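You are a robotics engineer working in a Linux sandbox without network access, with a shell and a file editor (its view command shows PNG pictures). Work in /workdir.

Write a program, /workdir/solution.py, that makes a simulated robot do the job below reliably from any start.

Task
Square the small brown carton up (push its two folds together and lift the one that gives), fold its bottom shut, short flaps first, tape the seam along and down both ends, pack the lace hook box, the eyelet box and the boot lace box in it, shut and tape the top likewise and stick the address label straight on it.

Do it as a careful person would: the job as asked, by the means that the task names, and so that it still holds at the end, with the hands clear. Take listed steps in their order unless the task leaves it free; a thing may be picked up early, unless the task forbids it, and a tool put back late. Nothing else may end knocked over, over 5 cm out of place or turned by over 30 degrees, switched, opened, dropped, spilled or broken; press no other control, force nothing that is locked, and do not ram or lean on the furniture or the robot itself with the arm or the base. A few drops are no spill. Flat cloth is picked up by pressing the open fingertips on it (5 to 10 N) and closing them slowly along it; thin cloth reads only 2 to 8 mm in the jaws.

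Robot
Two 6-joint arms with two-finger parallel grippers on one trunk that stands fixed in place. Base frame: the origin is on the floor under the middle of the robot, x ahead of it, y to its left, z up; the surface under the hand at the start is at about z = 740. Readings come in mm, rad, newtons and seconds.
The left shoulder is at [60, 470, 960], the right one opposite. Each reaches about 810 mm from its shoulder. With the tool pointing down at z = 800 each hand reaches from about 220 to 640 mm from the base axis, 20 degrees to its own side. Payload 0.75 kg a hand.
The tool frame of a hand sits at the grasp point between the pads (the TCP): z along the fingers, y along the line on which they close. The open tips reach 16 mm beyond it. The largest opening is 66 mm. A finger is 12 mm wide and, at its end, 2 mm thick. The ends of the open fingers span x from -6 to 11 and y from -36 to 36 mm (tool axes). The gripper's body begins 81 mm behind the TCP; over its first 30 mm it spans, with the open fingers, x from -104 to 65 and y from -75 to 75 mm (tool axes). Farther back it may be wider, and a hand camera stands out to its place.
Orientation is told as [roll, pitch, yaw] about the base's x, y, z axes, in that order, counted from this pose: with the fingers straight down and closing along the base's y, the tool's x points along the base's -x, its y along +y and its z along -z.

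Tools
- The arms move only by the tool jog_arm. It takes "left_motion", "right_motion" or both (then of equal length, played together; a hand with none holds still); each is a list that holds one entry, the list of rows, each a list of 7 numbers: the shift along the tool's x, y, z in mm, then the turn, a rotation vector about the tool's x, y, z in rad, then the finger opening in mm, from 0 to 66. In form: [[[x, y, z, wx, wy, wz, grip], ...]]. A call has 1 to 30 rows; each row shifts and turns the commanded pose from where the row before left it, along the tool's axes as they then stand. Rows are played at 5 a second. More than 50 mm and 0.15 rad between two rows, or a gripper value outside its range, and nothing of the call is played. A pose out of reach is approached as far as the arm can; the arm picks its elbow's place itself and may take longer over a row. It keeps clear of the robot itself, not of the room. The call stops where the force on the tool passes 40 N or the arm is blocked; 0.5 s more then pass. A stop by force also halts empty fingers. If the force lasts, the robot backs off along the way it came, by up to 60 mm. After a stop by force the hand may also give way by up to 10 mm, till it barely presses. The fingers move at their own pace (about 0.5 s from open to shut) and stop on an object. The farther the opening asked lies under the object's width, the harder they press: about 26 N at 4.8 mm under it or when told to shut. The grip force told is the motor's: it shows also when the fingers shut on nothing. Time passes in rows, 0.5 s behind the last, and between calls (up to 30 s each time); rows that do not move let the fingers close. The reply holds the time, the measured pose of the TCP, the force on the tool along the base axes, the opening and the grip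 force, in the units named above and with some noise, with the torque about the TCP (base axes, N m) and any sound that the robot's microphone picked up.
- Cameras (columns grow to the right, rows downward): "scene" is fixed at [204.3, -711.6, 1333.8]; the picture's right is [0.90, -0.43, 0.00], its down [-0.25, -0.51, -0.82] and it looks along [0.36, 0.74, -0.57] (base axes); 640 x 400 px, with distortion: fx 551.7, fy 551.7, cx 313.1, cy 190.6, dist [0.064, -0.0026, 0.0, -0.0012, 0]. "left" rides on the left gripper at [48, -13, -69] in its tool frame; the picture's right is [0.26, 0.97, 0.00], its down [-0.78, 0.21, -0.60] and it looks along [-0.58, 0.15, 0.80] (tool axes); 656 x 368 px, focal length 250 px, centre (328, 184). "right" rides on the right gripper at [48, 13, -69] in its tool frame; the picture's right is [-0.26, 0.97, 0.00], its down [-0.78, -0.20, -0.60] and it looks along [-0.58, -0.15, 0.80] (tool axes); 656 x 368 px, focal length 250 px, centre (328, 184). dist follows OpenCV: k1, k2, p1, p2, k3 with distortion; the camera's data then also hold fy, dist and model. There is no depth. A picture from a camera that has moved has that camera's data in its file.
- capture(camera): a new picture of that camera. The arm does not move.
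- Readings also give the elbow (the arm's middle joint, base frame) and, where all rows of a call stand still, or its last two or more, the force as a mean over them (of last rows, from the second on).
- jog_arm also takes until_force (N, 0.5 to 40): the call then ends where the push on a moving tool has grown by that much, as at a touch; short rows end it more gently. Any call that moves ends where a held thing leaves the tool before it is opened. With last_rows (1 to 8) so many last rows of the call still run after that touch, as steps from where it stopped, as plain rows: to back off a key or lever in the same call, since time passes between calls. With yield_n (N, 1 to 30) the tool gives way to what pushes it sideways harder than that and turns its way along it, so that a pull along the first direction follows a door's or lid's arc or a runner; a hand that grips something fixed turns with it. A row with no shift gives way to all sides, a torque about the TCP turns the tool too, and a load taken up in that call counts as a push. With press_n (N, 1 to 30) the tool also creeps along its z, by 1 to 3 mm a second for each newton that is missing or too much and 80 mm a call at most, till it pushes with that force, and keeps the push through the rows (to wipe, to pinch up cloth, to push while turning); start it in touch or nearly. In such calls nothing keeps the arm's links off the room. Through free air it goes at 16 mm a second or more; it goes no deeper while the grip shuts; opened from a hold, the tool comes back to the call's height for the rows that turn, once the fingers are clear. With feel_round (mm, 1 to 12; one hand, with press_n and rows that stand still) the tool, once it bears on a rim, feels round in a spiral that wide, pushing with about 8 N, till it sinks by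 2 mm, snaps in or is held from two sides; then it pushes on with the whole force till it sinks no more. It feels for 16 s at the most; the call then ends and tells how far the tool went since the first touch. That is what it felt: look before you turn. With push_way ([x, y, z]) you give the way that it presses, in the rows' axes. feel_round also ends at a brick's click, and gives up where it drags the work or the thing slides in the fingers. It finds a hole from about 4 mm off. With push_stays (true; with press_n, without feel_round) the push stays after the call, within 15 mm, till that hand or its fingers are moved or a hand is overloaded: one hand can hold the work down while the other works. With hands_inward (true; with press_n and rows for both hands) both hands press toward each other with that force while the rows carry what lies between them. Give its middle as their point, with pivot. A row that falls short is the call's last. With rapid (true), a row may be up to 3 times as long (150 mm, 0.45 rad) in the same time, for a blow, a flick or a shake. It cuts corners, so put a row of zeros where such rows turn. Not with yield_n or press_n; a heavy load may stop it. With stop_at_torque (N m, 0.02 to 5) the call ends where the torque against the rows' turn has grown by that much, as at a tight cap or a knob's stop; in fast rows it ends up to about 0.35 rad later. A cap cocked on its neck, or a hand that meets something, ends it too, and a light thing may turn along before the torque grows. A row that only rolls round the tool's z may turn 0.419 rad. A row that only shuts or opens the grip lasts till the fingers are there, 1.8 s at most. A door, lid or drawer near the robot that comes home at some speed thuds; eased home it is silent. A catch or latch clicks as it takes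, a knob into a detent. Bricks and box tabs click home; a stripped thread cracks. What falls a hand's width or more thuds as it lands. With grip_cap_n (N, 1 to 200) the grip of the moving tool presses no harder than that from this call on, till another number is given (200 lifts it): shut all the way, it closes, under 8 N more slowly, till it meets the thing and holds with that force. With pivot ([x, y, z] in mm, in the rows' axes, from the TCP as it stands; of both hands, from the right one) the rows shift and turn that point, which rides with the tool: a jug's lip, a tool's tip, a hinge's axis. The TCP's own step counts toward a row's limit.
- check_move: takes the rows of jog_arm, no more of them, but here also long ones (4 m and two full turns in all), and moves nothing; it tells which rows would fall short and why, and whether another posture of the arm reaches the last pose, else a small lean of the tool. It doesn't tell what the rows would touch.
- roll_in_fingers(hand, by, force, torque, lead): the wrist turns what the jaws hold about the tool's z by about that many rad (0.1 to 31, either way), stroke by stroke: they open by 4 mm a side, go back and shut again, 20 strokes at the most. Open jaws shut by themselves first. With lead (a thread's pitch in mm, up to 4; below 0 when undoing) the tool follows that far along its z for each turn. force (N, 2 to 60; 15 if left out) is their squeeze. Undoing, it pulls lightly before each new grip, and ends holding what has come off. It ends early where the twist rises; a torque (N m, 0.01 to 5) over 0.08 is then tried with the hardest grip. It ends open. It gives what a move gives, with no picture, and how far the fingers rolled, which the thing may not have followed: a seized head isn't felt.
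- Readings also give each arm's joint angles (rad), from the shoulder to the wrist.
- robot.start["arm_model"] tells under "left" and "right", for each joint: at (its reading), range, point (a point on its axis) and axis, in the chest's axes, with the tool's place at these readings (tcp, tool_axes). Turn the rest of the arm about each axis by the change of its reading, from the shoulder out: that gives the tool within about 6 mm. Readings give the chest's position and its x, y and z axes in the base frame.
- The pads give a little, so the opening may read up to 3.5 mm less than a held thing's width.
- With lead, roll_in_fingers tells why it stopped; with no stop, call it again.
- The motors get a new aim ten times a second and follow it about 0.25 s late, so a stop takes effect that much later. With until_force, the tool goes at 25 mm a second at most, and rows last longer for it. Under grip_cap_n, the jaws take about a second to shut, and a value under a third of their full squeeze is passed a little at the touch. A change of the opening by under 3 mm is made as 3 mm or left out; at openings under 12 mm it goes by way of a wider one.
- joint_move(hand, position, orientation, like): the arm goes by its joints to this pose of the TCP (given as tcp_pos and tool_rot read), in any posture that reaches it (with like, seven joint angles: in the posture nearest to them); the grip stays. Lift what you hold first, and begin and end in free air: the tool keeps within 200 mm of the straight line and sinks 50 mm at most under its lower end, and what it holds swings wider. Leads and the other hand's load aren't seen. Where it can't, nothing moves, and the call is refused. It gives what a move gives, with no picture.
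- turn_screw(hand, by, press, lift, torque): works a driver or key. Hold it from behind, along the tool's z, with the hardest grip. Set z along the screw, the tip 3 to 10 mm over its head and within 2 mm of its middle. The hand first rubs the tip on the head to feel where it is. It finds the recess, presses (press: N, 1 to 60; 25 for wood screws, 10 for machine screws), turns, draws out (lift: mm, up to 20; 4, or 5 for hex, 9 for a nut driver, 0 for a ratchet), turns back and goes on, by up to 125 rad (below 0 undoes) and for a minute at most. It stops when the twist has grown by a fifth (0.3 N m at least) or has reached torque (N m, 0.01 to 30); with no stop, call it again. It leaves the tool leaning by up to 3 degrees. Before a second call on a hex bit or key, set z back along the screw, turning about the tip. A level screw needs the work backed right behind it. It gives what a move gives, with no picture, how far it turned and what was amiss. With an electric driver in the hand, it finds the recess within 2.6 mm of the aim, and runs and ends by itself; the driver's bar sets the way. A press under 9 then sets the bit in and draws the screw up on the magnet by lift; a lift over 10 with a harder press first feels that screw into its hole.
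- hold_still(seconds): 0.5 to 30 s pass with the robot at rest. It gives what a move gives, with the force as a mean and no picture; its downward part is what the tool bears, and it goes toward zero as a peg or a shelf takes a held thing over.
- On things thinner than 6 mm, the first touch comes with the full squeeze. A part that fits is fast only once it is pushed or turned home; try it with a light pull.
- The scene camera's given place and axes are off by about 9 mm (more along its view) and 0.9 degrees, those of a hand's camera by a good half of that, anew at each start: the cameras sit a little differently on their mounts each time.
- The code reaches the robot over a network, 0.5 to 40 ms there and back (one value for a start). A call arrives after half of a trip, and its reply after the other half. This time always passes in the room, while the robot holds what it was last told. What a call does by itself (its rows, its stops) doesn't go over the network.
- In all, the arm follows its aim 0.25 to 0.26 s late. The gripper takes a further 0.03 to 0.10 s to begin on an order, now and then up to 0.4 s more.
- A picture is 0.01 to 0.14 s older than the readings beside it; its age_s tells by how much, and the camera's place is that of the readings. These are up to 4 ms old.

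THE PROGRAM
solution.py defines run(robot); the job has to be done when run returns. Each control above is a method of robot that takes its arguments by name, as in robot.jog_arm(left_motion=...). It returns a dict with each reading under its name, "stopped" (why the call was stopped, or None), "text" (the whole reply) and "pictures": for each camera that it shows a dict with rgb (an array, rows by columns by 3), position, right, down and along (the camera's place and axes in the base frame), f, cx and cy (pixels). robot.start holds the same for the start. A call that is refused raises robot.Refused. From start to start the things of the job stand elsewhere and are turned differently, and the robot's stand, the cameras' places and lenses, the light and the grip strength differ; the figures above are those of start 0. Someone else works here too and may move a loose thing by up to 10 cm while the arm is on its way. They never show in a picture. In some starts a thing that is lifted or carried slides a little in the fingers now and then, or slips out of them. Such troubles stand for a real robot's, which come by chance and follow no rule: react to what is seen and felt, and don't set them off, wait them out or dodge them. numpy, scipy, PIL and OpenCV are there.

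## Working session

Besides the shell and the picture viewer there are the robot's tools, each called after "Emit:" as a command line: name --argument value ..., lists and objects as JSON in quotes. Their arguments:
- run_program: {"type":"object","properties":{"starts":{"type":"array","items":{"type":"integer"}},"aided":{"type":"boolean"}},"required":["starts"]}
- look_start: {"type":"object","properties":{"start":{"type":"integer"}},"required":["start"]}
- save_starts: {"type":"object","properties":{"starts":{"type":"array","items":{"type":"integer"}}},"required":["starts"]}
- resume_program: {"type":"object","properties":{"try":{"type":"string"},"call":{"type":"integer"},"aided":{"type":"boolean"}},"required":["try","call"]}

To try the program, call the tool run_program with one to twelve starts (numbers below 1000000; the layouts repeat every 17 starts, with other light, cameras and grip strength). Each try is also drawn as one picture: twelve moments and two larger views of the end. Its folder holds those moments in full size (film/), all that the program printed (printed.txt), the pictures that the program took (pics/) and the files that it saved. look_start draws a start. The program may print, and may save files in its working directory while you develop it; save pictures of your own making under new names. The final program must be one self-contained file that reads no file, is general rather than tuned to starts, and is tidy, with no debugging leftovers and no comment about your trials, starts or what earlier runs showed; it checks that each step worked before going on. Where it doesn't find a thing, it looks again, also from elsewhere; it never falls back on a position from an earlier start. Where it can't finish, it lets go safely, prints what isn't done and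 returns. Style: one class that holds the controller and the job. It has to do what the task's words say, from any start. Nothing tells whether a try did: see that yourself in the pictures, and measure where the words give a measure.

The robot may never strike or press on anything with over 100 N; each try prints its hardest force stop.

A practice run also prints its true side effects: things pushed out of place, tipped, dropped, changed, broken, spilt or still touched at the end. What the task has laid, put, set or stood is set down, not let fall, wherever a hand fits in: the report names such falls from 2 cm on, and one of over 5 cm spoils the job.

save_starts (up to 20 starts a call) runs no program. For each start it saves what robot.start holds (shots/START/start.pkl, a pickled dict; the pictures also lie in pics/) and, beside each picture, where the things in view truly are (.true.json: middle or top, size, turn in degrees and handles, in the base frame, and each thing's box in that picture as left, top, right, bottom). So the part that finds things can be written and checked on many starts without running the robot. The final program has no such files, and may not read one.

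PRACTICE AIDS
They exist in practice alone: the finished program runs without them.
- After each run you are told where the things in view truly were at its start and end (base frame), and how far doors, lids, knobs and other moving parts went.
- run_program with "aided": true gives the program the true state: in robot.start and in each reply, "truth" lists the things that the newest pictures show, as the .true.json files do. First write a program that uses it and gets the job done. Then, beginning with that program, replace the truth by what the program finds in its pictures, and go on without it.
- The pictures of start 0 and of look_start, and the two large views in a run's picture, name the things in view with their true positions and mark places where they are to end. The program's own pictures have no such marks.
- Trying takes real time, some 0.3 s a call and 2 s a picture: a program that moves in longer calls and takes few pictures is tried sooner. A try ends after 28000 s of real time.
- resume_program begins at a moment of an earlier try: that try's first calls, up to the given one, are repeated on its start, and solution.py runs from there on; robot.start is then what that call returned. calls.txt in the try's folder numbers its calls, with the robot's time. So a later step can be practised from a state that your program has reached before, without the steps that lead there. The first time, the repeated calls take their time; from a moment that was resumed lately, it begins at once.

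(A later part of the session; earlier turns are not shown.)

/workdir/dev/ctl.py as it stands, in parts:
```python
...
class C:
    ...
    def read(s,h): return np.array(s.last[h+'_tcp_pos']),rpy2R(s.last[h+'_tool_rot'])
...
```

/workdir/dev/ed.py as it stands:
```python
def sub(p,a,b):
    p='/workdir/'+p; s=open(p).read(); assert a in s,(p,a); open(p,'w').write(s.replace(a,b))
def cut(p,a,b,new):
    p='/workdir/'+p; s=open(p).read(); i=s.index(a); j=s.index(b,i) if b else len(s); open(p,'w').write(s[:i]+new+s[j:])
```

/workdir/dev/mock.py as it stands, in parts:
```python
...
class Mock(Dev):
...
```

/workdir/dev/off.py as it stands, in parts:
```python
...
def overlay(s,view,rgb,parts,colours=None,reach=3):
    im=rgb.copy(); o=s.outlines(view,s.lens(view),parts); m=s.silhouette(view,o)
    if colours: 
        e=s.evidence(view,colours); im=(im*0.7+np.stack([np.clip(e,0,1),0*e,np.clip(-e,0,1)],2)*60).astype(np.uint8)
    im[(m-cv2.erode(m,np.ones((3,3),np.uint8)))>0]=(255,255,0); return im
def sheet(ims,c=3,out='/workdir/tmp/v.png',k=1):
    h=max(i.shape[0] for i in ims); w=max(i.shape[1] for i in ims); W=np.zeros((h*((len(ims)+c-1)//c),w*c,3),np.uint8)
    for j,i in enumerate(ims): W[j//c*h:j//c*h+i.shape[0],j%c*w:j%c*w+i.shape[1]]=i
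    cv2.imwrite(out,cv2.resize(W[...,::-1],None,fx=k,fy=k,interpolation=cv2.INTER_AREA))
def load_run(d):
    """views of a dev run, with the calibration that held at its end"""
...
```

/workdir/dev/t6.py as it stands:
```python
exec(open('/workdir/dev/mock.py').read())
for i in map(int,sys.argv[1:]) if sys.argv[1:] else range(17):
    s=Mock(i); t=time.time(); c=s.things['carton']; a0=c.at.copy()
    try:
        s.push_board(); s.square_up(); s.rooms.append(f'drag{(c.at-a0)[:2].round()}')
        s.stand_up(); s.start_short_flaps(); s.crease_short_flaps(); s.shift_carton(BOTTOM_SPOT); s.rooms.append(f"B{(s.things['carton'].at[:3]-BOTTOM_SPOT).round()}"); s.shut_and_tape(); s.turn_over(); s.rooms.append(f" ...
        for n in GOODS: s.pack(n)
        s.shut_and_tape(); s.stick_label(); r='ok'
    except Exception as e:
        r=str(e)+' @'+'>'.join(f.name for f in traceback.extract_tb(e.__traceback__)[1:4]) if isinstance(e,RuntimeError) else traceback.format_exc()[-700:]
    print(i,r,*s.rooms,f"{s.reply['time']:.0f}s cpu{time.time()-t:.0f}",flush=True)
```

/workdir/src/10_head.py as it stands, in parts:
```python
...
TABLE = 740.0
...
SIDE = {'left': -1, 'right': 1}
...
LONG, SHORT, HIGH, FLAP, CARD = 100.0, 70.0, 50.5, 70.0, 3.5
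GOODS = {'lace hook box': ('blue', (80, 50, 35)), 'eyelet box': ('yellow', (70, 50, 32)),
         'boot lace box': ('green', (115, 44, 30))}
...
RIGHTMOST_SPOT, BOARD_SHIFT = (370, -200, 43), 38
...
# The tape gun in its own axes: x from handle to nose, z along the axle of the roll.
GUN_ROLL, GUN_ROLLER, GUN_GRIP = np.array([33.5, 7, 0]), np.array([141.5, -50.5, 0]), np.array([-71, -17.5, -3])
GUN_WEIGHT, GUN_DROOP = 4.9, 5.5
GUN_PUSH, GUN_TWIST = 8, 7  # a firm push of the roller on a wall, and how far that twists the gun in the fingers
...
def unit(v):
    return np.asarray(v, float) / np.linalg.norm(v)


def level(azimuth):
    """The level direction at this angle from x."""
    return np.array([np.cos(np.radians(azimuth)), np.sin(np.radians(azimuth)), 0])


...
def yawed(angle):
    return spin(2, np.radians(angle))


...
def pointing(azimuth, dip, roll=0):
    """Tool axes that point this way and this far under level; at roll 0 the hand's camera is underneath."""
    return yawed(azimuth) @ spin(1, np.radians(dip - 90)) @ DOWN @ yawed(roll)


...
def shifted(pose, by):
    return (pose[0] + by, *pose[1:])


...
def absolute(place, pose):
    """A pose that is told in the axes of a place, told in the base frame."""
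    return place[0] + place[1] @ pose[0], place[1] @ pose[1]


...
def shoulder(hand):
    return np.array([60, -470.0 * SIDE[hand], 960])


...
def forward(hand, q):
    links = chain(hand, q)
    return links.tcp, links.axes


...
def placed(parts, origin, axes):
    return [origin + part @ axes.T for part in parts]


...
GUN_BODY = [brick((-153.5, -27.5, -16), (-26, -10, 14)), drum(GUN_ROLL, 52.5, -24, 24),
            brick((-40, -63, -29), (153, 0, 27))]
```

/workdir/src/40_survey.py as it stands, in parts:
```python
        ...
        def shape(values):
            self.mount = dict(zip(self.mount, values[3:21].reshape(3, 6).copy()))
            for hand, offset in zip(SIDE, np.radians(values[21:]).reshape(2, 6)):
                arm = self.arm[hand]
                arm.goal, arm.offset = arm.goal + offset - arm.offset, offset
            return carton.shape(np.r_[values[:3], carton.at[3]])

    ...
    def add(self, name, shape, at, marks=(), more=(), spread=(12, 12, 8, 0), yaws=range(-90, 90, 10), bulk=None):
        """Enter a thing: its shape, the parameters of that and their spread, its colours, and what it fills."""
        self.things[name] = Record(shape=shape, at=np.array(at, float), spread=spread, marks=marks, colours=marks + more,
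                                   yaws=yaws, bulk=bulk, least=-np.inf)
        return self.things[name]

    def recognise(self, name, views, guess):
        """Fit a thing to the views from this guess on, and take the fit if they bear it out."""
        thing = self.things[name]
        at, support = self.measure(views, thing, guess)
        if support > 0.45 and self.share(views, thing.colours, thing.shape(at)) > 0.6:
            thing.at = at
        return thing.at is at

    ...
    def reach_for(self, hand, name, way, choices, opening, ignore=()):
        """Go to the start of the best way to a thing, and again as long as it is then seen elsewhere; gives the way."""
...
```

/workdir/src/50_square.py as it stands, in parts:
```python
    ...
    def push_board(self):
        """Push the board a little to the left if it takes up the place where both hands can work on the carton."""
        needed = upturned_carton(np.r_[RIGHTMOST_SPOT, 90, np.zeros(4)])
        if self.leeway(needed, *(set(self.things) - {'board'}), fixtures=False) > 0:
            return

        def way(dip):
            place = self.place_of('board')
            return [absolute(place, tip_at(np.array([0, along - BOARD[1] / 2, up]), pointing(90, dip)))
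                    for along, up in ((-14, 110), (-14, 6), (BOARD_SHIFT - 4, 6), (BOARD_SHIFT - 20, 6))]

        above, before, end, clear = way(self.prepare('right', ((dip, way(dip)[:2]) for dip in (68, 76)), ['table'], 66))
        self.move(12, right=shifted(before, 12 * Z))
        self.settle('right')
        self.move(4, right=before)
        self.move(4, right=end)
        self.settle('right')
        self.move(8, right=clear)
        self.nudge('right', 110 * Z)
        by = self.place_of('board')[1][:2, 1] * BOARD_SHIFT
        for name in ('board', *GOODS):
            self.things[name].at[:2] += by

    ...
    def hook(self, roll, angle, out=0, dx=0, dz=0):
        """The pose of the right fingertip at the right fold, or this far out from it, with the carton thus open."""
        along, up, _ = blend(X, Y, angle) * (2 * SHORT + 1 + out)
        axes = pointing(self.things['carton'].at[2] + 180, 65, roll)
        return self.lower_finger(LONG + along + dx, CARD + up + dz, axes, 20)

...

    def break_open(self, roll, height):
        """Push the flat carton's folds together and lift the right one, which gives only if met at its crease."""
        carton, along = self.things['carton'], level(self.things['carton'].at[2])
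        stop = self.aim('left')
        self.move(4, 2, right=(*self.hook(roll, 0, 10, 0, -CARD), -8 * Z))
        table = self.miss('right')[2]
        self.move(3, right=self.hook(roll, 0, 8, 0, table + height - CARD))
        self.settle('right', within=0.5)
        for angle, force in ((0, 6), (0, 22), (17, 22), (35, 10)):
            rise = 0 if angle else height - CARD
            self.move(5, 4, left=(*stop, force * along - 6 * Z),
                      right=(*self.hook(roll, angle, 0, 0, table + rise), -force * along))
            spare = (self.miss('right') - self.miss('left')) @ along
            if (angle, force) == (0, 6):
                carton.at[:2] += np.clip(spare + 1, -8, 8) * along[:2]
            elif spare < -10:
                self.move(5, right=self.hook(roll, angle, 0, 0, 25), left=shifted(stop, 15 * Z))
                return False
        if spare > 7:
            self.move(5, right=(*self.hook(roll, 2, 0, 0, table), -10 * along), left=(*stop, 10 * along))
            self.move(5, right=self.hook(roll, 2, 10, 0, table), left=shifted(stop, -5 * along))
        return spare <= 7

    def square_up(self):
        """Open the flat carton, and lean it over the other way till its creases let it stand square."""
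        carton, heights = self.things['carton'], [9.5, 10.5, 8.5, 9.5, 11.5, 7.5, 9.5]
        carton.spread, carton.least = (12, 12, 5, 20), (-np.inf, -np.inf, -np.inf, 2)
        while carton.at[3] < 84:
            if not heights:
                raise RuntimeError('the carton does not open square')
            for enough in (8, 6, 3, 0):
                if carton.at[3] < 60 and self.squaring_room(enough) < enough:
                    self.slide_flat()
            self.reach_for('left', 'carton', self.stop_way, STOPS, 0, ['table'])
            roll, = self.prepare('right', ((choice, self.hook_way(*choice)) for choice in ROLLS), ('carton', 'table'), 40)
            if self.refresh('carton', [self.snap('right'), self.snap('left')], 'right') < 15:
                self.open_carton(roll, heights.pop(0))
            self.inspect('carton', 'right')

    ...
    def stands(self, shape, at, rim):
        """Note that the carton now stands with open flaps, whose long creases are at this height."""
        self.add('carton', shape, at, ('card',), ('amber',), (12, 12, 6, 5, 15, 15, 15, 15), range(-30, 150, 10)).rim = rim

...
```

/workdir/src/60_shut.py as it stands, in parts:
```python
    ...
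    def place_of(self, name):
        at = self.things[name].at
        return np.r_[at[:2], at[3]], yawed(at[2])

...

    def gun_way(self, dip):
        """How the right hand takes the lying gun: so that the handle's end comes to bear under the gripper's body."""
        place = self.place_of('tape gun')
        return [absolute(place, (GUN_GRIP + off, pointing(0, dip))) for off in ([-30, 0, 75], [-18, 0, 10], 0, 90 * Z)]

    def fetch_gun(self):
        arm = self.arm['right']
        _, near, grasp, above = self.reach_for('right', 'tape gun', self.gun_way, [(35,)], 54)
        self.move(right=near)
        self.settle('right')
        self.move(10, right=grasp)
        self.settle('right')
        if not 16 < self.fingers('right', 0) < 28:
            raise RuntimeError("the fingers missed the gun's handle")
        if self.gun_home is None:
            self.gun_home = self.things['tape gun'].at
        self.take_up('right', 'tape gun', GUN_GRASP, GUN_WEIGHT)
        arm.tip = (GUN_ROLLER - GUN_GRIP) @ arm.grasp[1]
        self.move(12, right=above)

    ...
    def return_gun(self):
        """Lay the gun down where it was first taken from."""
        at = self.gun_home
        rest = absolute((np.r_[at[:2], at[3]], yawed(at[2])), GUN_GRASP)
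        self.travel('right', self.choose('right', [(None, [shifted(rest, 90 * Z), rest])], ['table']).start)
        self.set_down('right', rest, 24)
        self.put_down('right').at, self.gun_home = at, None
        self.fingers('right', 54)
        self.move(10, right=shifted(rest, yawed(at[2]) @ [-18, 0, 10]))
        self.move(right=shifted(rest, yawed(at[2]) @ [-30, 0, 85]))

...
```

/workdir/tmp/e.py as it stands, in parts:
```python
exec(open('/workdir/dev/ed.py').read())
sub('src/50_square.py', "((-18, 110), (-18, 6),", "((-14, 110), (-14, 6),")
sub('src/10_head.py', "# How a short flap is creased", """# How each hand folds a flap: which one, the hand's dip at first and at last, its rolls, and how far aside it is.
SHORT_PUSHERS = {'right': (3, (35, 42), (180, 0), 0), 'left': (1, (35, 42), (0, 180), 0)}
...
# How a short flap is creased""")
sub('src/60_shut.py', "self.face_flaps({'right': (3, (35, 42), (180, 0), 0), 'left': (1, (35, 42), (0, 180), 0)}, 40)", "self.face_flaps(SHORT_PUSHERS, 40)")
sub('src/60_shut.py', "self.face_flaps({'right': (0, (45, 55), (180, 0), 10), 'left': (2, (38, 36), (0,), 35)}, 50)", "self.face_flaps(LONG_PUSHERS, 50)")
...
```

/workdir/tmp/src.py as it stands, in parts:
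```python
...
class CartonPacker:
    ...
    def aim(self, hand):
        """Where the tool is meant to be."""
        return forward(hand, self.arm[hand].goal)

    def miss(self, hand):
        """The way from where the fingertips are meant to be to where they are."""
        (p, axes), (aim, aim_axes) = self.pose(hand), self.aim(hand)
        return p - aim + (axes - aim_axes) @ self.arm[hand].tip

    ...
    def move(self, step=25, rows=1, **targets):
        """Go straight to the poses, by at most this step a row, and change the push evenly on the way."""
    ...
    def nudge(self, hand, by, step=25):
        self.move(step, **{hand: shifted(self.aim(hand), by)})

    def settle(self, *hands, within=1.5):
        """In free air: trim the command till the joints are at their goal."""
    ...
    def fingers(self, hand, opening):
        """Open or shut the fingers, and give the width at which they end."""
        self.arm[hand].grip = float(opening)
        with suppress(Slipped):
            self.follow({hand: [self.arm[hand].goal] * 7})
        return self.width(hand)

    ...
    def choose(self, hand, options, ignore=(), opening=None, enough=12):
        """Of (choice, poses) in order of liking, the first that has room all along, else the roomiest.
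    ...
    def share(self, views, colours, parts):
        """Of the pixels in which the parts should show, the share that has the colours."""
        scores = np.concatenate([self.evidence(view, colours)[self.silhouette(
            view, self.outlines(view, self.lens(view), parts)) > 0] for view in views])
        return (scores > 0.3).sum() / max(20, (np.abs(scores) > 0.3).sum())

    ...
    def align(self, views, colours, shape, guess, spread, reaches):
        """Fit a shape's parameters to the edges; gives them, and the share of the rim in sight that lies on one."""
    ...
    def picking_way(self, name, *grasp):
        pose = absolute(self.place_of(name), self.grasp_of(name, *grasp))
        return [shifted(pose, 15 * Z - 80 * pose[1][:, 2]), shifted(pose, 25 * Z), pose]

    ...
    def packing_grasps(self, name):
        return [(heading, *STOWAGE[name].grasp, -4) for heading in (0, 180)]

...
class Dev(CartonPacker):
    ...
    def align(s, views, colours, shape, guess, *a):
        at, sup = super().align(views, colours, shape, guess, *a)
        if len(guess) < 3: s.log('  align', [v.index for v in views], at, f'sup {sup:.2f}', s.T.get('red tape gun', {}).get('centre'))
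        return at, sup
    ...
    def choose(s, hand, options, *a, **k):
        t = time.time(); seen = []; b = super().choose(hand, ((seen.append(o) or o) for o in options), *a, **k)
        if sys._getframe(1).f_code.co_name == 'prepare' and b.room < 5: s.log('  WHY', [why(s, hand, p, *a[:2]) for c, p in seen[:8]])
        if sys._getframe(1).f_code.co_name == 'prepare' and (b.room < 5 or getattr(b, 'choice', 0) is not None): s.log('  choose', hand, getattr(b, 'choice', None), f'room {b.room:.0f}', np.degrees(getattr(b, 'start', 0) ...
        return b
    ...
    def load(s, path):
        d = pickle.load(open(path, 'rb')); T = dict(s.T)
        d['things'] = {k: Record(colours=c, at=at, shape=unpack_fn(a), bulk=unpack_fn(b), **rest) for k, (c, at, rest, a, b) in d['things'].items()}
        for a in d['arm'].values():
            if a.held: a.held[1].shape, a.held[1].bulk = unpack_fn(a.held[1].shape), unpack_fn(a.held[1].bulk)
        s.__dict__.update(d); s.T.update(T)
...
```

```bash
cd /workdir && cp -r src tmp/src_089 && cat dev/ed.py && python3 - <<'EOF'
exec(open('/workdir/dev/ed.py').read())
sub('src/10_head.py', "np.array([-71, -17.5, -3])\nGUN_WEIGHT, GUN_DROOP = 4.9, 5.5", "np.array([-77, -17.5, -3])\nGUN_WEIGHT, GUN_DROOP = 4.9, 7.1")
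cut('src/60_shut.py', "    def gun_way(self, dip):", "        if not 16 < self.fingers('right', 0) < 28:", '''    def gun_way(self, back):
        """How the right hand comes down on the lying gun and goes on till its body pushes the handle's end."""
        place, offsets = self.place_of('tape gun'), ([-back, 0, 75], [-8, 0, 12], [-4, 0, 0], [18, 0, 0], [10, 0, 90])
        return [absolute(place, (GUN_GRIP + off, pointing(0, 35))) for off in offsets]

    def fetch_gun(self):
        """Take the gun so that the handle's end comes to bear under the gripper's body when it is lifted."""
        arm = self.arm['right']
        _, near, astride, pushed, above = self.reach_for('right', 'tape gun', self.gun_way, [(24,), (14,), (6,)], 54)
        self.move(right=near)
        self.settle('right')
        self.move(5, right=astride)
        self.move(5, right=pushed)
        ahead = self.place_of('tape gun')[1][:, 0]
        self.nudge('right', (self.miss('right') @ ahead - 7.5) * ahead, 3)
        self.settle('right', within=1)
''')
sub('src/60_shut.py', """        self.move(10, right=shifted(rest, yawed(at[2]) @ [-18, 0, 10]))
        self.move(right=shifted(rest, yawed(at[2]) @ [-30, 0, 85]))""", """        self.move(10, right=shifted(rest, yawed(at[2]) @ [-8, 0, 12]))
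        self.move(right=shifted(rest, yawed(at[2]) @ [-10, 0, 85]))""")
sub('src/50_square.py', """for along, up in ((-14, 110), (-14, 6), (BOARD_SHIFT - 4, 6), (BOARD_SHIFT - 20, 6))]""",
 """for along, up in ((-18, 110), (-18, 0), (BOARD_SHIFT - 4, 2), (BOARD_SHIFT - 20, 6))]""")
sub('src/50_square.py', """        self.move(4, right=before)
        self.move(4, right=end)
        self.settle('right')
""", """        self.move(4, right=(*before, -6 * Z))
        self.move(4, right=(*shifted(end, (self.miss('right')[2] - 2) * Z), 6 * unit(end[0] - before[0])))
""")
sub('src/40_survey.py', "yaws=yaws, bulk=bulk, least=-np.inf)", "yaws=yaws, bulk=bulk, least=-np.inf)")
sub('src/40_survey.py', """        if support > 0.45 and self.share(views, thing.colours, thing.shape(at)) > 0.6:
""", """        share = self.share(views, thing.colours, thing.shape(at))
        if (support > 0.45 and share > 0.6) or (name in GOODS and support > 0.1 and share > 0.85):
""")
cut('src/50_square.py', "    def break_open(self, roll, height):", "    def square_up(self):", '''    def break_open(self, roll, height):
        """Push the flat carton's folds together and lift the right one, which gives only if met at its crease."""
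        carton, along, stop = self.things['carton'], level(self.things['carton'].at[2]), self.aim('left')
        self.move(4, 2, right=(*self.hook(roll, 0, 10, 0, -CARD), -8 * Z))
        table, rise = self.miss('right')[2], height - 1

        def squeeze(angle, force, up):
            self.move(5, 4, left=(*stop, force * along - 6 * Z),
                      right=(*self.hook(roll, angle, 0, 0, table + up), -force * along))
            return (self.miss('right') - self.miss('left')) @ along

        for _ in range(4):
            self.move(3, right=self.hook(roll, 0, 9, 0, table + rise - CARD))
            spare = squeeze(0, 6, rise - CARD)
            error = rise + self.miss('right')[2] - height
            if abs(error) < 0.7:
                break
            rise -= 0.8 * error
        carton.at[:2] += np.clip(spare + 1, -8, 8) * along[:2]
        for angle, force, up in ((0, 22, rise - CARD), (17, 22, 0), (35, 10, 0)):
            spare = squeeze(angle, force, up)
            if spare < -10:
                self.move(5, right=self.hook(roll, angle, 0, 0, 25), left=shifted(stop, 15 * Z))
                return False
        if spare > 7:
            self.move(5, right=(*self.hook(roll, 2, 0, 0, table), -10 * along), left=(*stop, 10 * along))
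            self.move(5, right=self.hook(roll, 2, 10, 0, table), left=shifted(stop, -5 * along))
        return spare <= 7

''')
sub('src/50_square.py', "[9.5, 10.5, 8.5, 9.5, 11.5, 7.5, 9.5]", "[9.3, 8.5, 10, 9.3, 11, 7.5, 9.3]")
EOF
grep -n "measure lace" runs/089_start23/log.txt | cut -c1-200 | head; grep -n "measure eyelet\|measure boot\|measure lace" runs/089_start*/log.txt | sed 's/.*measure//' | awk '{for(i=1;i<=NF;i++) if($i=="sup") print $1,$(i+1),$(i+3)}' | sort | awk '{a[$1]=a[$1]" "$2"/"$3} END{for(k in a) print k, a[k]}'
```

```text
def sub(p,a,b):
    p='/workdir/'+p; s=open(p).read(); assert a in s,(p,a); open(p,'w').write(s.replace(a,b))
def cut(p,a,b,new):
    p='/workdir/'+p; s=open(p).read(); i=s.index(a); j=s.index(b,i) if b else len(s); open(p,'w').write(s[:i]+new+s[j:])
6:[101 208s]   measure lace hook box [27, 28, 26] from [375. 365.  10. 749.] to [382.3 366.4   6.  749. ] sup 0.20 sh 1.00 TRUE [379.0, 367.0, 766.0] -85.0 tilt 0
7:[105 214s]   measure lace hook box [31, 32] from [380. 355.  10. 749.] to [381.5 367.3   7.1 749. ] sup 0.20 sh 1.00 TRUE [379.0, 367.0, 766.0] -85.0 tilt 0
8:[113 223s]   measure lace hook box [33, 34, 35, 36] from [375. 345. -10. 749.] to [381.  368.1   6.2 749. ] sup 0.38 sh 0.98 TRUE [379.0, 367.0, 766.0] -85.0 tilt 0
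9:[121 233s]   measure lace hook box [37, 38, 39, 40] from [380. 360.  10. 749.] to [380.9 366.    4.8 749. ] sup 0.32 sh 1.00 TRUE [379.0, 367.0, 766.0] -85.0 tilt 0
23:[240 470s]   measure lace hook box [75, 76, 74] from [375. 365.  10. 749.] to [379.1 367.3   5.2 749. ] sup 0.12 sh 1.00 TRUE [379.0, 367.0, 766.0] -85.0 tilt 0
24:[244 476s]   measure lace hook box [79, 80] from [380. 360.  10. 749.] to [379.7 367.6   4.3 749. ] sup 0.52 sh 1.00 TRUE [379.0, 367.0, 766.0] -85.0 tilt 0
lace  0.12/1.00 0.20/1.00 0.20/1.00 0.32/1.00 0.38/0.98 0.47/0.98 0.52/1.00 0.55/0.98 0.68/1.00 0.69/0.97 0.82/0.98 0.82/0.99 0.92/0.98 0.94/0.99 0.99/1.00 1.00/0.99 1.00/0.99
eyelet  0.00/1.00 0.50/0.72 0.51/0.77 0.68/0.75 0.71/0.78 0.73/0.81 0.76/0.80 0.78/0.77 0.79/0.81 0.81/0.83 0.82/0.79 0.92/0.83 0.96/0.85
boot  0.31/0.57 0.51/0.78 0.55/0.79 0.57/0.79 0.59/0.78 0.59/0.79 0.63/0.76 0.65/0.79 0.65/0.82 0.68/0.75 0.70/0.77 0.76/0.85 0.82/0.84
```

```bash
cd /workdir && python3 - <<'EOF'
exec(open('/workdir/dev/ed.py').read())
sub('src/40_survey.py', """        if (support > 0.45 and share > 0.6) or (name in GOODS and support > 0.1 and share > 0.85):
""", """        if share > 0.6 and support > (max(0.1, 1.1 - share) if name in GOODS else 0.45):
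""")
EOF
cat dev/pic.py; grep upright runs/089_start12/res.txt; python3 dev/pic.py 089_start12 2 0.9 63 64 77 65
```

```text
import sys,glob,os
sys.path.insert(0,'/workdir/dev'); from sheet import sheet
# pic.py RUN cols scale idx...   (idx as in the log's measure lists)
d=glob.glob('/workdir/runs/'+sys.argv[1]+'*')[0]
F=sorted([f for f in glob.glob(d+'/pics/*.png') if not os.path.basename(f).startswith('000_')],key=lambda f:int(os.path.basename(f).split('_')[0]))
sheet([F[int(i)] for i in sys.argv[4:]],'/workdir/tmp/v.png',int(sys.argv[2]),float(sys.argv[3]))
0 0 upright 66 True turned [0.5 4.2 0.9] grip [-2.2  4.5 10.8] roller [  1.6  -0.9 -27. ] tilt 94 w 21.7
0 -4 upright 84 True turned [-1.6 43.3  1.1] grip [-13.5   5.    5.6] roller [ -49.    -3.3 -159.4] tilt 129 w 21.7
```

View /workdir/tmp/v.png

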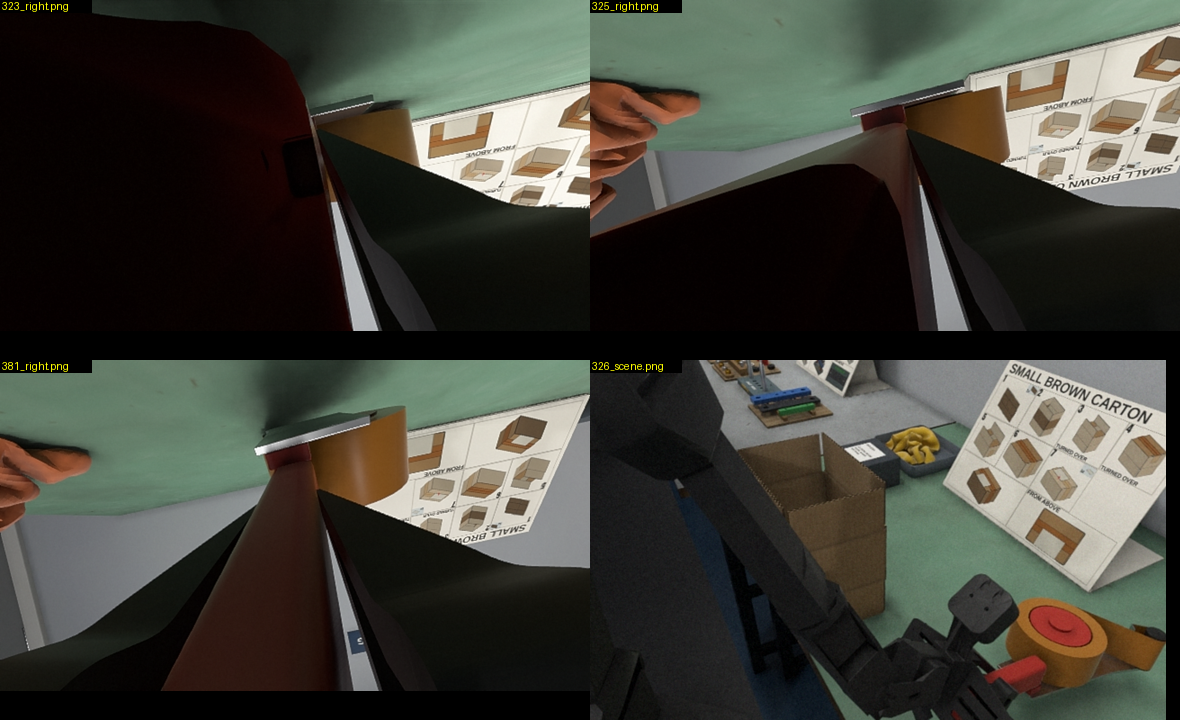

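```bash
cd /workdir && cat dev/off.py | head -40; cat dev/b.sh; cat dev/st.sh; cat dev/lg.sh
```

```text
import pickle,glob,time,sys,numpy as np,cv2
np.set_printoptions(precision=1,suppress=True,linewidth=220)
src=''.join(open(f).read() for f in sorted(glob.glob('/workdir/src/[1-8]*.py')))
exec(compile(src,'SRC','exec'),globals())
class Replay:
    class Refused(Exception): pass
    def __init__(s,start): s.start=start
    def capture(s,camera): return s.next
def replay(s,reply):
    s.robot.next=reply; return s.snap(next(iter(reply['pictures'])))
def overlay(s,view,rgb,parts,colours=None,reach=3):
    im=rgb.copy(); o=s.outlines(view,s.lens(view),parts); m=s.silhouette(view,o)
    if colours: 
        e=s.evidence(view,colours); im=(im*0.7+np.stack([np.clip(e,0,1),0*e,np.clip(-e,0,1)],2)*60).astype(np.uint8)
    im[(m-cv2.erode(m,np.ones((3,3),np.uint8)))>0]=(255,255,0); return im
def sheet(ims,c=3,out='/workdir/tmp/v.png',k=1):
    h=max(i.shape[0] for i in ims); w=max(i.shape[1] for i in ims); W=np.zeros((h*((len(ims)+c-1)//c),w*c,3),np.uint8)
    for j,i in enumerate(ims): W[j//c*h:j//c*h+i.shape[0],j%c*w:j%c*w+i.shape[1]]=i
    cv2.imwrite(out,cv2.resize(W[...,::-1],None,fx=k,fy=k,interpolation=cv2.INTER_AREA))
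def load_run(d):
    """views of a dev run, with the calibration that held at its end"""
    S=pickle.load(open(d+'/shots.pkl','rb')); F=sorted(glob.glob(d+'/pics/*.png'),key=lambda f:int(f.split('/')[-1].split('_')[0]))[-len(S):]
    s=CartonPacker(Replay(S[0]['reply'])); s.nominal=S[-1]['nominal']; s.mount=S[-1]['mount']; V=[]
    for h in SIDE: s.arm[h].offset=S[-1]['off'][h]
    for x,f in zip(S,F):
        assert x['cam'] in f.split('/')[-1],(x['cam'],f)
        rgb=cv2.imread(f)[...,::-1].copy(); s.reply=x['reply']; v=replay(s,{'pictures':{x['cam']:{**x['pic'],'rgb':rgb}}}); v.rgb=rgb; v.T=x['T']; v.shot=x; V.append(v)
    return s,V
def classes(v):
    pal={'mat':(60,140,90),'card':(190,140,80),'white':(230,230,230),'red':(255,0,0),'amber':(255,150,0),'yellow':(255,255,0),'green':(0,255,0),'blue':(0,0,255),'cloth':(255,0,255)}
    k=np.argmin([np.min([np.linalg.norm(v.chroma-np.float32(c),axis=2) for c in cs],0) for cs in COLOURS.values()],0)
    return (np.array([pal.get(n,(0,255,255)) for n in COLOURS])[k]*np.clip((v.bright-32)/22,0,1)[...,None]).astype(np.uint8)
#!/bin/bash
# build a dev solution: src + harness + job file
cd /workdir; cat src/[1-8]*.py dev/harness.py "$@" > solution.py; python3 -c "import ast;ast.parse(open('solution.py').read())"
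#!/bin/bash
# status of runs: st.sh RUN...
cd /workdir/runs; for r in "$@"; do for d in ${r}_start*; do echo "== $d: $(grep -h SAVED $d/log.txt | sed -E 's/.*_([a-z0-9]+) call ([0-9]+)/\1:\2/' | tr '\n' ' ') $(grep -h 'END' $d/log.txt)"; grep -hE "TROUBLE|GAVE|EXC|stopped|left the|thud|Error" $d/log.txt | sed -E 's/\(the readings are[^)]*\)//; s/; the commanded pose is now the measured one//' | cut -c1-${W:-190} | head -${N:-8}; done; done
#!/bin/bash
# condensed log of a run: lg.sh RUN [from-pattern] [to-pattern]
f=$(ls -d /workdir/runs/$1*|head -1)/log.txt
awk -v a="${2:-.}" -v b="${3:-ZZZ}" '$0~a{p=1} p{print} p&&$0~b{exit}' $f | grep -v -E "\.settle|SAVED|LOADED|^ |^$" | sed -E 's/ +/ /g; s/\[ /[/g; s/\. / /g; s/\.\]/]/g; s/ \]/]/g; s/tilt 0 //; s/ 0\.0s$//; s/ [0-9]+s\]/]/; s/'"'"'//g' | cut -c1-${W:-230}
```

```bash
cd /workdir && cat > dev/t16.py <<'EOF'
exec(open('/workdir/dev/off.py').read())
import re
ims=[]
for d in sorted(glob.glob('/workdir/runs/089_start*')):
    L=[l for l in open(d+'/res.txt') if 'turned' in l]
    if not L: continue
    s,V=load_run(d); out=[]
    for l in L:
        t=l.split(); v=V[int(t[3])]; tr=float(re.search(r'turned \[\s*\S+\s+(\S+)',l)[1])+5.5
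        if t[2]=='open': continue
        P=forward('right',v.q+s.arm['right'].offset)
        def shape(at):
            g=(GUN_GRIP+[at[1],at[2],0],pointing(0,35-at[0])); A=P[1]@g[1].T
            return placed([GUN_BODY[1]],P[0]-A@g[0],A)
        best=max((s.align([v],('amber',),shape,(g,0,0),(10,4,4),(12,6,3)) for g in (7,22)),key=lambda r:r[1])
        out.append(f"{t[2][0]}{tr:.1f}>{best[0][0]:.1f}({best[1]:.1f})")
        if t[2]=='lifted' and t[0]=='0' and t[1]=='0': ims.append(overlay(s,v,v.rgb,shape(best[0]),('amber',))[:230,230:560])
    print(d[-8:],' '.join(out))
sheet(ims,4)
EOF
python3 dev/t16.py
```

```text
_start12 s0.3>2.9(0.9) l9.9>12.3(0.5) u9.7>11.8(0.5) s0.0>3.9(0.9) l10.3>12.9(0.6) s0.1>2.4(0.7) l23.4>21.1(0.3) s0.5>2.3(0.8) l26.0>20.5(0.3) u48.8>20.8(0.0)
_start16 s0.2>3.6(0.2) l8.2>9.8(0.8) u8.2>9.3(0.4) s0.0>2.8(0.5) l8.0>9.3(0.7) s0.0>1.2(0.2) l6.6>7.0(0.8) s0.5>0.6(0.3) l2.3>2.1(0.8) u2.6>2.3(0.5)
_start19 s-0.4>7.0(0.0) l0.0>7.0(0.0) u0.5>3.4(0.3) s-0.1>0.9(0.2) l0.2>0.8(0.4) s0.5>1.3(0.4) l4.2>4.1(0.8) s0.3>7.0(0.0) l1.0>7.2(0.1) u3.8>5.1(0.2)
_start20 s-0.1>1.1(0.8) l1.1>2.1(0.8) u1.9>2.3(0.6) s-0.2>5.6(0.2) l2.1>2.1(0.9) s0.0>-0.3(0.7) l6.3>6.2(0.5) s0.0>5.6(0.2) l3.9>1.5(0.7) u4.5>1.3(0.4)
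_start23 s-0.3>7.0(0.0) l6.5>6.8(0.5) u6.9>6.2(0.5) s0.0>1.0(0.3) l1.9>2.5(0.6) s0.0>1.2(0.2) l7.5>8.0(0.5) s0.3>7.0(0.0) l0.0>7.0(0.0) u1.9>4.4(0.2)
_start26 s-0.1>24.5(0.0) l-0.3>24.5(0.0) u0.0>-0.3(0.3) s-0.5>7.1(0.0) l5.2>2.7(0.4) s0.4>1.5(0.1) l6.8>6.9(0.6) s-0.2>24.6(0.0) l2.0>9.1(0.1) u2.1>4.7(0.1)
_start27 s0.0>23.8(0.0) l5.8>1.7(0.8) u5.1>1.5(0.6) s0.0>23.9(0.0) l0.0>7.0(0.1) s-0.1>23.7(0.0) l0.5>6.0(0.2) s0.2>25.8(0.0) l1.1>6.7(0.1) u0.9>6.4(0.1)
_start32 s-0.3>0.2(0.5) l0.8>1.0(0.5) u0.9>1.2(0.4) s0.5>2.7(0.5) l2.5>3.8(0.5) s-0.3>3.3(0.3) l7.1>4.3(0.5) s-1.2>2.2(0.3) l-1.2>2.8(0.2) u-1.4>5.4(0.2)
9_start4 s0.0>1.2(0.2) l5.7>5.6(0.8) u5.9>5.9(0.4) s0.0>2.5(0.2) l1.5>2.7(0.3) s0.4>4.5(0.4) l8.3>10.7(0.6) s-0.2>6.5(0.0) l3.2>0.4(0.6) u4.0>1.2(0.4)
9_start7 s-0.1>5.3(0.3) l5.6>4.4(0.8) u5.7>4.1(0.4) s-0.3>4.8(0.4) l0.0>2.6(0.6) s0.0>0.8(0.5) l6.5>5.8(0.6) s0.1>5.7(0.3) l0.7>3.6(0.6) u1.0>6.5(0.2)
9_start8 s0.8>7.0(0.0) l4.3>7.0(0.0) u4.4>7.0(0.0) s0.3>7.0(0.0) l0.0>2.1(0.0) s0.2>7.0(0.0) l6.6>7.0(0.0) s-0.3>7.0(0.0) l4.6>7.0(0.0) u4.3>7.0(0.0)
```

View /workdir/tmp/v.png

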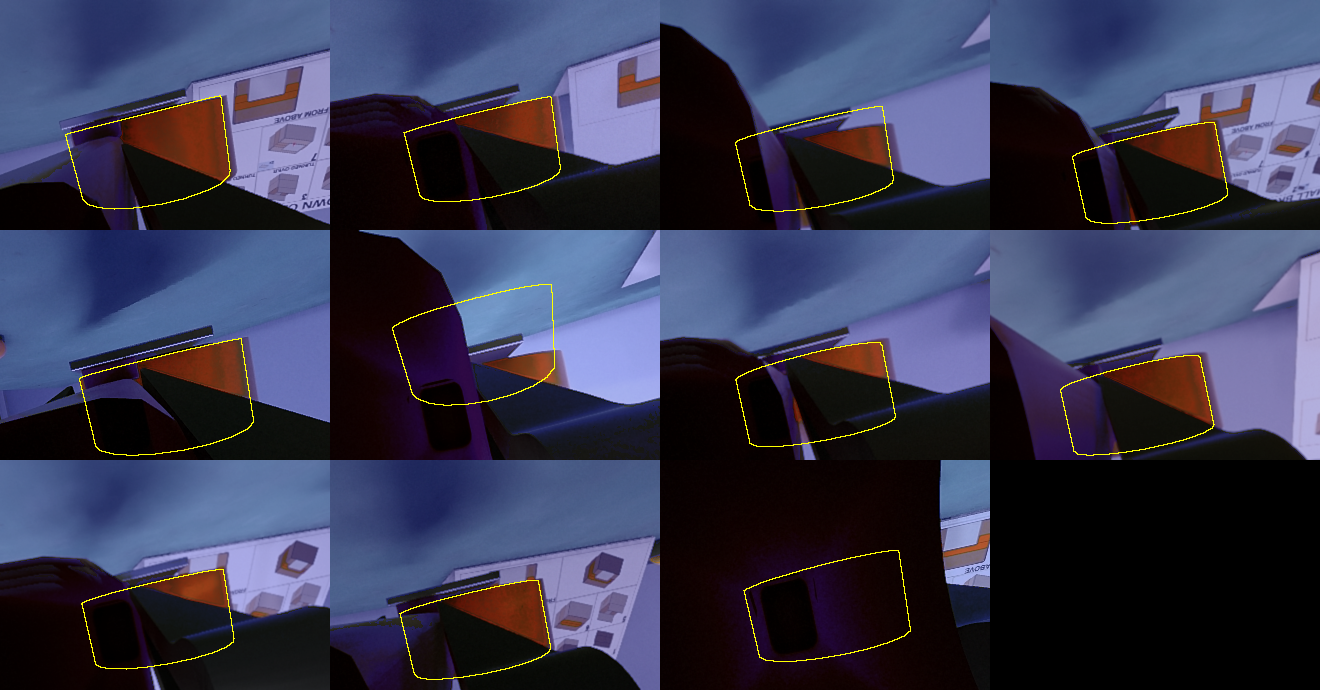

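```bash
cd /workdir && cat dev/mall.sh && timeout 560 dev/mall.sh 2>&1 | tail -40
```

```text
#!/bin/bash
cd /workdir; (python3 dev/t6.py 0 2 4 6 8 10 12 14 16 > tmp/m1.txt &  python3 dev/t6.py 1 3 5 7 9 11 13 15 > tmp/m2.txt; wait); cat tmp/m1.txt tmp/m2.txt | sort -n | cut -c1-${W:-330}
0 ok drag[-45. -27.] B[ 0. 20.  4.] U[ 379. -160.   29.] T[0. 0. 0.] 971s cpu8
1 ok drag[-12.   3.] B[0. 0. 0.] U[ 379. -180.   29.] T[0. 0. 0.] 969s cpu8
2 ok drag[ -7. -18.] B[0. 0. 0.] U[ 369. -180.   25.] T[0. 0. 0.] 948s cpu12
3 ok drag[-25.  37.] B[0. 0. 0.] U[ 369. -180.   25.] T[0. 0. 0.] 1019s cpu9
4 ok drag[-11.   1.] B[0. 0. 0.] U[ 369. -230.   25.] T[0. 0. 0.] 1003s cpu14
5 ok drag[-0. -1.] B[0. 0. 0.] U[ 369. -210.   25.] T[0. 0. 0.] 918s cpu10
6 ok drag[-6. 27.] B[0. 0. 0.] U[ 369. -180.   25.] T[0. 0. 0.] 992s cpu9
7 ok drag[-10. -30.] B[0. 0. 0.] U[ 379. -180.   29.] T[0. 0. 0.] 1031s cpu11
8 ok drag[ 0. -1.] B[0. 0. 0.] U[ 369. -180.   25.] T[0. 0. 0.] 1005s cpu8
9 ok drag[-18.  20.] B[0. 0. 0.] U[ 369. -180.   25.] T[0. 0. 0.] 1037s cpu10
10 ok drag[ 20. -17.] B[0. 0. 0.] U[ 369. -210.   25.] T[0. 0. 0.] 948s cpu13
11 ok drag[-3.  9.] B[ 0. 10.  8.] U[ 389. -140.   25.] T[0. 0. 0.] 1012s cpu13
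12 ok drag[-38. -11.] B[0. 0. 0.] U[ 369. -180.   25.] T[0. 0. 0.] 975s cpu11
13 ok drag[-10. -33.] B[0. 0. 0.] U[ 379. -180.   29.] T[0. 0. 0.] 956s cpu9
14 ok drag[-0. -1.] B[0. 0. 0.] U[ 339. -200.   25.] T[0. 0. 0.] 952s cpu10
15 ok drag[-52.  53.] B[0. 0. 0.] U[ 369. -180.   25.] T[0. 0. 0.] 1026s cpu9
16 ok push_board:r-3(carton#13/s11@5/6) drag[-67.   6.] B[  0. -10.  -4.] U[ 369. -190.   25.] T[ 10. -20.  -8.] pick:l-22(carton#12/s20@3/6) 976s cpu15
```

```bash
cd /workdir && cat dev/mock.py dev/t6.py; python3 - <<'EOF'
import json,glob
for f in glob.glob('/workdir/shots/16/pics/*scene*.true.json')[:1]:
    for t in json.load(open(f)): print(t['name'],t.get('centre'),t.get('yaw'))
EOF
```

```text
# kinematic stand-in for the robot: follows rows exactly, pictures are not real
import pickle,sys,os,numpy as np,glob
os.makedirs('/workdir/tmp/mock',exist_ok=True); os.chdir('/workdir/tmp/mock')
src=''.join(open(f).read() for f in sorted(glob.glob('/workdir/src/[1-8]*.py'))+['/workdir/dev/harness.py']); open('/workdir/tmp/src.py','w').write(src)
exec(compile(src,'/workdir/tmp/src.py','exec'),globals())
sys.path.insert(0,'/workdir/dev'); from lay import L
GUN={0:(494,-461,18),1:(461,-486,11),2:(503,-582,-22),3:(447,-604,14),4:(402,-541,23),5:(472,-548,-10),6:(474,-525,-26),7:(470,-480,0),8:(476,-513,5),9:(497,-546,-19),10:(513,-496,-18),11:(448,-430,0),12:(498,-529,0),13:(453,-481,3),14:(441,-512,3),15:(470,-547,-18),16:(452,-581,-11)}
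FEED={5:(486,167,-101),7:(540,200,-90),16:(540,200,-90)}
class Robot:
    class Refused(Exception): pass
    def __init__(r,i): r.start=pickle.load(open(f'/workdir/shots/{i}/start.pkl','rb')); r.t=0
class Mock(Dev):
    def __init__(s,i):
        super().__init__(Robot(i)); T=L[i]; s.out=open(f'log{i}.txt','w',buffering=1); s.nominal['scene']=(s.robot.start['pictures']['scene']['position'],None); s.rooms=[]
        c=T['small brown carton']; s.add('carton',lying_carton,(*c['centre'][:2],c['yaw'],2),('card',))
        for n,(col,size) in GOODS.items(): s.add(n,resting([block(size)]),(*T[n]['centre'][:2],wrap(T[n]['yaw']+90,180),749),(col,))
        b=T['goods board']['centre'][:2] if 'goods board' in T else T['eyelet box']['centre'][:2]
        s.add('board',resting([block(BOARD)]),(*b,s.things['eyelet box'].at[2],TABLE),('card',))
        f=(*T['label feeder']['centre'][:2],T['label feeder']['yaw']) if 'label feeder' in T else FEED[i]; y=f[2]+90
        s.add('label',resting([block(LABEL)]),(*(np.r_[f[:2],0]-25*level(y))[:2],y,815),('white',),bulk=resting([block(LABEL), block(FEEDER, 25) - Z * FEEDER[2]]))
        s.add('tape gun',resting(GUN_BODY[:2]),(*GUN[i],769),('red',),bulk=resting(GUN_BODY))
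        for h in SIDE: s.park(h)
    def call(s,control,**k):
        s.n+=1; r=dict(s.reply); r['time']+=0.5+0.2*max([len(v[0]) for a,v in k.items() if a.endswith('motion')]+[0])+k.get('seconds',0)
        for h,a in s.arm.items():
            p,R=forward(h,a.goal); r[h+'_tcp_pos']=p; r[h+'_tool_rot']=Rotation.from_matrix(R@DOWN).as_euler('xyz'); r[h+'_joint angles']=np.insert(a.goal,2,0); r[h+'_width']=a.grip
        s.heard+='rip'+' snap'*any('tipped' in f.f_locals for f,_ in traceback.walk_stack(sys._getframe())); r['right_grasp_force']=5; s.reply=r; return r
    def snap(s,c): return None
    def measure(s,views,thing,guess): return np.array(guess,float),1
    def align(s,v,c,sh,guess,*a): return np.array(guess,float),1
    def share(s,*a): return 1
    def taped(s): return True
    def fingers(s,h,o):
        super().fingers(h,o); f=sys._getframe(1)
        return o or {'carry_by_flap':3,'fetch_gun':21,'pick':GOODS.get(f.f_locals.get('name'),(0,(0,0)))[1][1]}.get(f.f_code.co_name,0)
    def prepare(s,hand,options,ignore=(),opening=None,enough=12):
        f=sys._getframe(1); f=f.f_back if f.f_code.co_name=='reach_for' else f
        seen=[]; b=s.choose(hand,((seen.append(o) or o) for o in options),ignore,opening,enough)
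        if b.room<6: s.rooms.append(f"{f.f_code.co_name}:{hand[0]}{b.room:.0f}({why(s,hand,next((p for c,p in seen if c is getattr(b,'choice',0)),seen[0][1]),ignore,opening)})")
        if b.room==-np.inf: raise RuntimeError('unreachable '+f.f_code.co_name+hand)
        s.travel(hand,b.start,opening); return b.choice
    def play(s,**poses):
        try: super().play(**poses)
        except RuntimeError:
            for h,w in poses.items():
                P=inverse(h,w,np.sign(s.arm[h].goal[4])); s.log(h,np.degrees(s.arm[h].goal),'\n',np.degrees(P).round()[::max(1,len(P)//6)],np.degrees(P[-1]),w[-1][0],np.linalg.norm(w[-1][0]-200*w[-1][1][:,2]-shoulder(h)))
            raise
exec(open('/workdir/dev/mock.py').read())
for i in map(int,sys.argv[1:]) if sys.argv[1:] else range(17):
    s=Mock(i); t=time.time(); c=s.things['carton']; a0=c.at.copy()
    try:
        s.push_board(); s.square_up(); s.rooms.append(f'drag{(c.at-a0)[:2].round()}')
        s.stand_up(); s.start_short_flaps(); s.crease_short_flaps(); s.shift_carton(BOTTOM_SPOT); s.rooms.append(f"B{(s.things['carton'].at[:3]-BOTTOM_SPOT).round()}"); s.shut_and_tape(); s.turn_over(); s.rooms.append(f"U{(s.things['carton'].at[:3]).round()}"); s.shift_carton(TOP_SPOT); s.rooms.append(f"T{(s.things['carton'].at[:3]-TOP_SPOT).round()}")
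        for n in GOODS: s.pack(n)
        s.shut_and_tape(); s.stick_label(); r='ok'
    except Exception as e:
        r=str(e)+' @'+'>'.join(f.name for f in traceback.extract_tb(e.__traceback__)[1:4]) if isinstance(e,RuntimeError) else traceback.format_exc()[-700:]
    print(i,r,*s.rooms,f"{s.reply['time']:.0f}s cpu{time.time()-t:.0f}",flush=True)Traceback (most recent call last):
  File "<stdin>", line 3, in <module>
TypeError: string indices must be integers, not 'str'
```

```bash
cd /workdir && cat > dev/t17.py <<'EOF'
exec(open('/workdir/dev/mock.py').read())
import cv2
s=Mock(int(sys.argv[1])); s.push_board()
for k,t in s.things.items(): print(k,t.at)
s.stands(upright_carton,np.r_[374,-200,45,90,0,0,0,0],TABLE+CARD+2*HIGH-1)
im=np.full((700,1400,3),255,np.uint8)
for k,t in s.things.items():
    for p in (t.bulk or t.shape)(t.at):
        q=np.c_[600-p[:,1],800-p[:,0]].astype(np.int32); cv2.polylines(im,[cv2.convexHull(q)],True,(0,0,0))
    cv2.putText(im,k,(int(600-t.at[1]),int(800-t.at[0])),0,.4,(0,0,255))
for h in SIDE: cv2.circle(im,(int(600-shoulder(h)[1]),690),8,(255,0,0))
cv2.imwrite('/workdir/tmp/v.png',im)
for n in GOODS:
    print(n,[ (g,round(s.choose('right',[(None,s.picking_way(n,*g))],(n,*SIDE),66).room,1)) for g in s.packing_grasps(n)])
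    print('  left',[ (g[:2],round(s.choose('left',[(None,s.picking_way(n,*g))],(n,*SIDE),66).room,1)) for g in [(h,d,0,2) for d in (70,55,85,100,115) for h in (0,180)]])
EOF
python3 dev/t17.py 16
```

```text
carton [ 407. -247. -100.    2.]
lace hook box [357.5 136.   13.  749. ]
eyelet box [376.5  51.   13.  749. ]
boot lace box [395.5 -31.   13.  749. ]
board [376.5  53.   13.  740. ]
label [515. 200.   0. 815.]
tape gun [ 452. -581.  -11.  769.]
lace hook box [((0, 66, 20, -4), -inf), ((180, 66, 20, -4), -inf)]
  left [((0, 70), np.float64(14.4)), ((180, 70), np.float64(14.4)), ((0, 55), np.float64(13.4)), ((180, 55), np.float64(-1.4)), ((0, 85), np.float64(14.8)), ((180, 85), np.float64(14.8)), ((0, 100), np.float64(15.1)), ((180, 100), np.float64(15.1)), ((0, 115), np.float64(6.6)), ((180, 115), np.float64(14.5))]
eyelet box [((0, 66, 18, -4), np.float64(14.2)), ((180, 66, 18, -4), -inf)]
  left [((0, 70), np.float64(11.7)), ((180, 70), np.float64(11.7)), ((0, 55), np.float64(11.1)), ((180, 55), -inf), ((0, 85), np.float64(11.8)), ((180, 85), np.float64(11.8)), ((0, 100), np.float64(12.1)), ((180, 100), np.float64(12.1)), ((0, 115), np.float64(11.8)), ((180, 115), np.float64(11.8))]
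boot lace box [((0, 76, 22, -4), np.float64(-19.3)), ((180, 76, 22, -4), np.float64(-21.8))]
  left [((0, 70), np.float64(-21.6)), ((180, 70), -inf), ((0, 55), np.float64(-13.5)), ((180, 55), -inf), ((0, 85), np.float64(-18.7)), ((180, 85), -inf), ((0, 100), -inf), ((180, 100), np.float64(-18.6)), ((0, 115), -inf), ((180, 115), np.float64(-20.3))]
```

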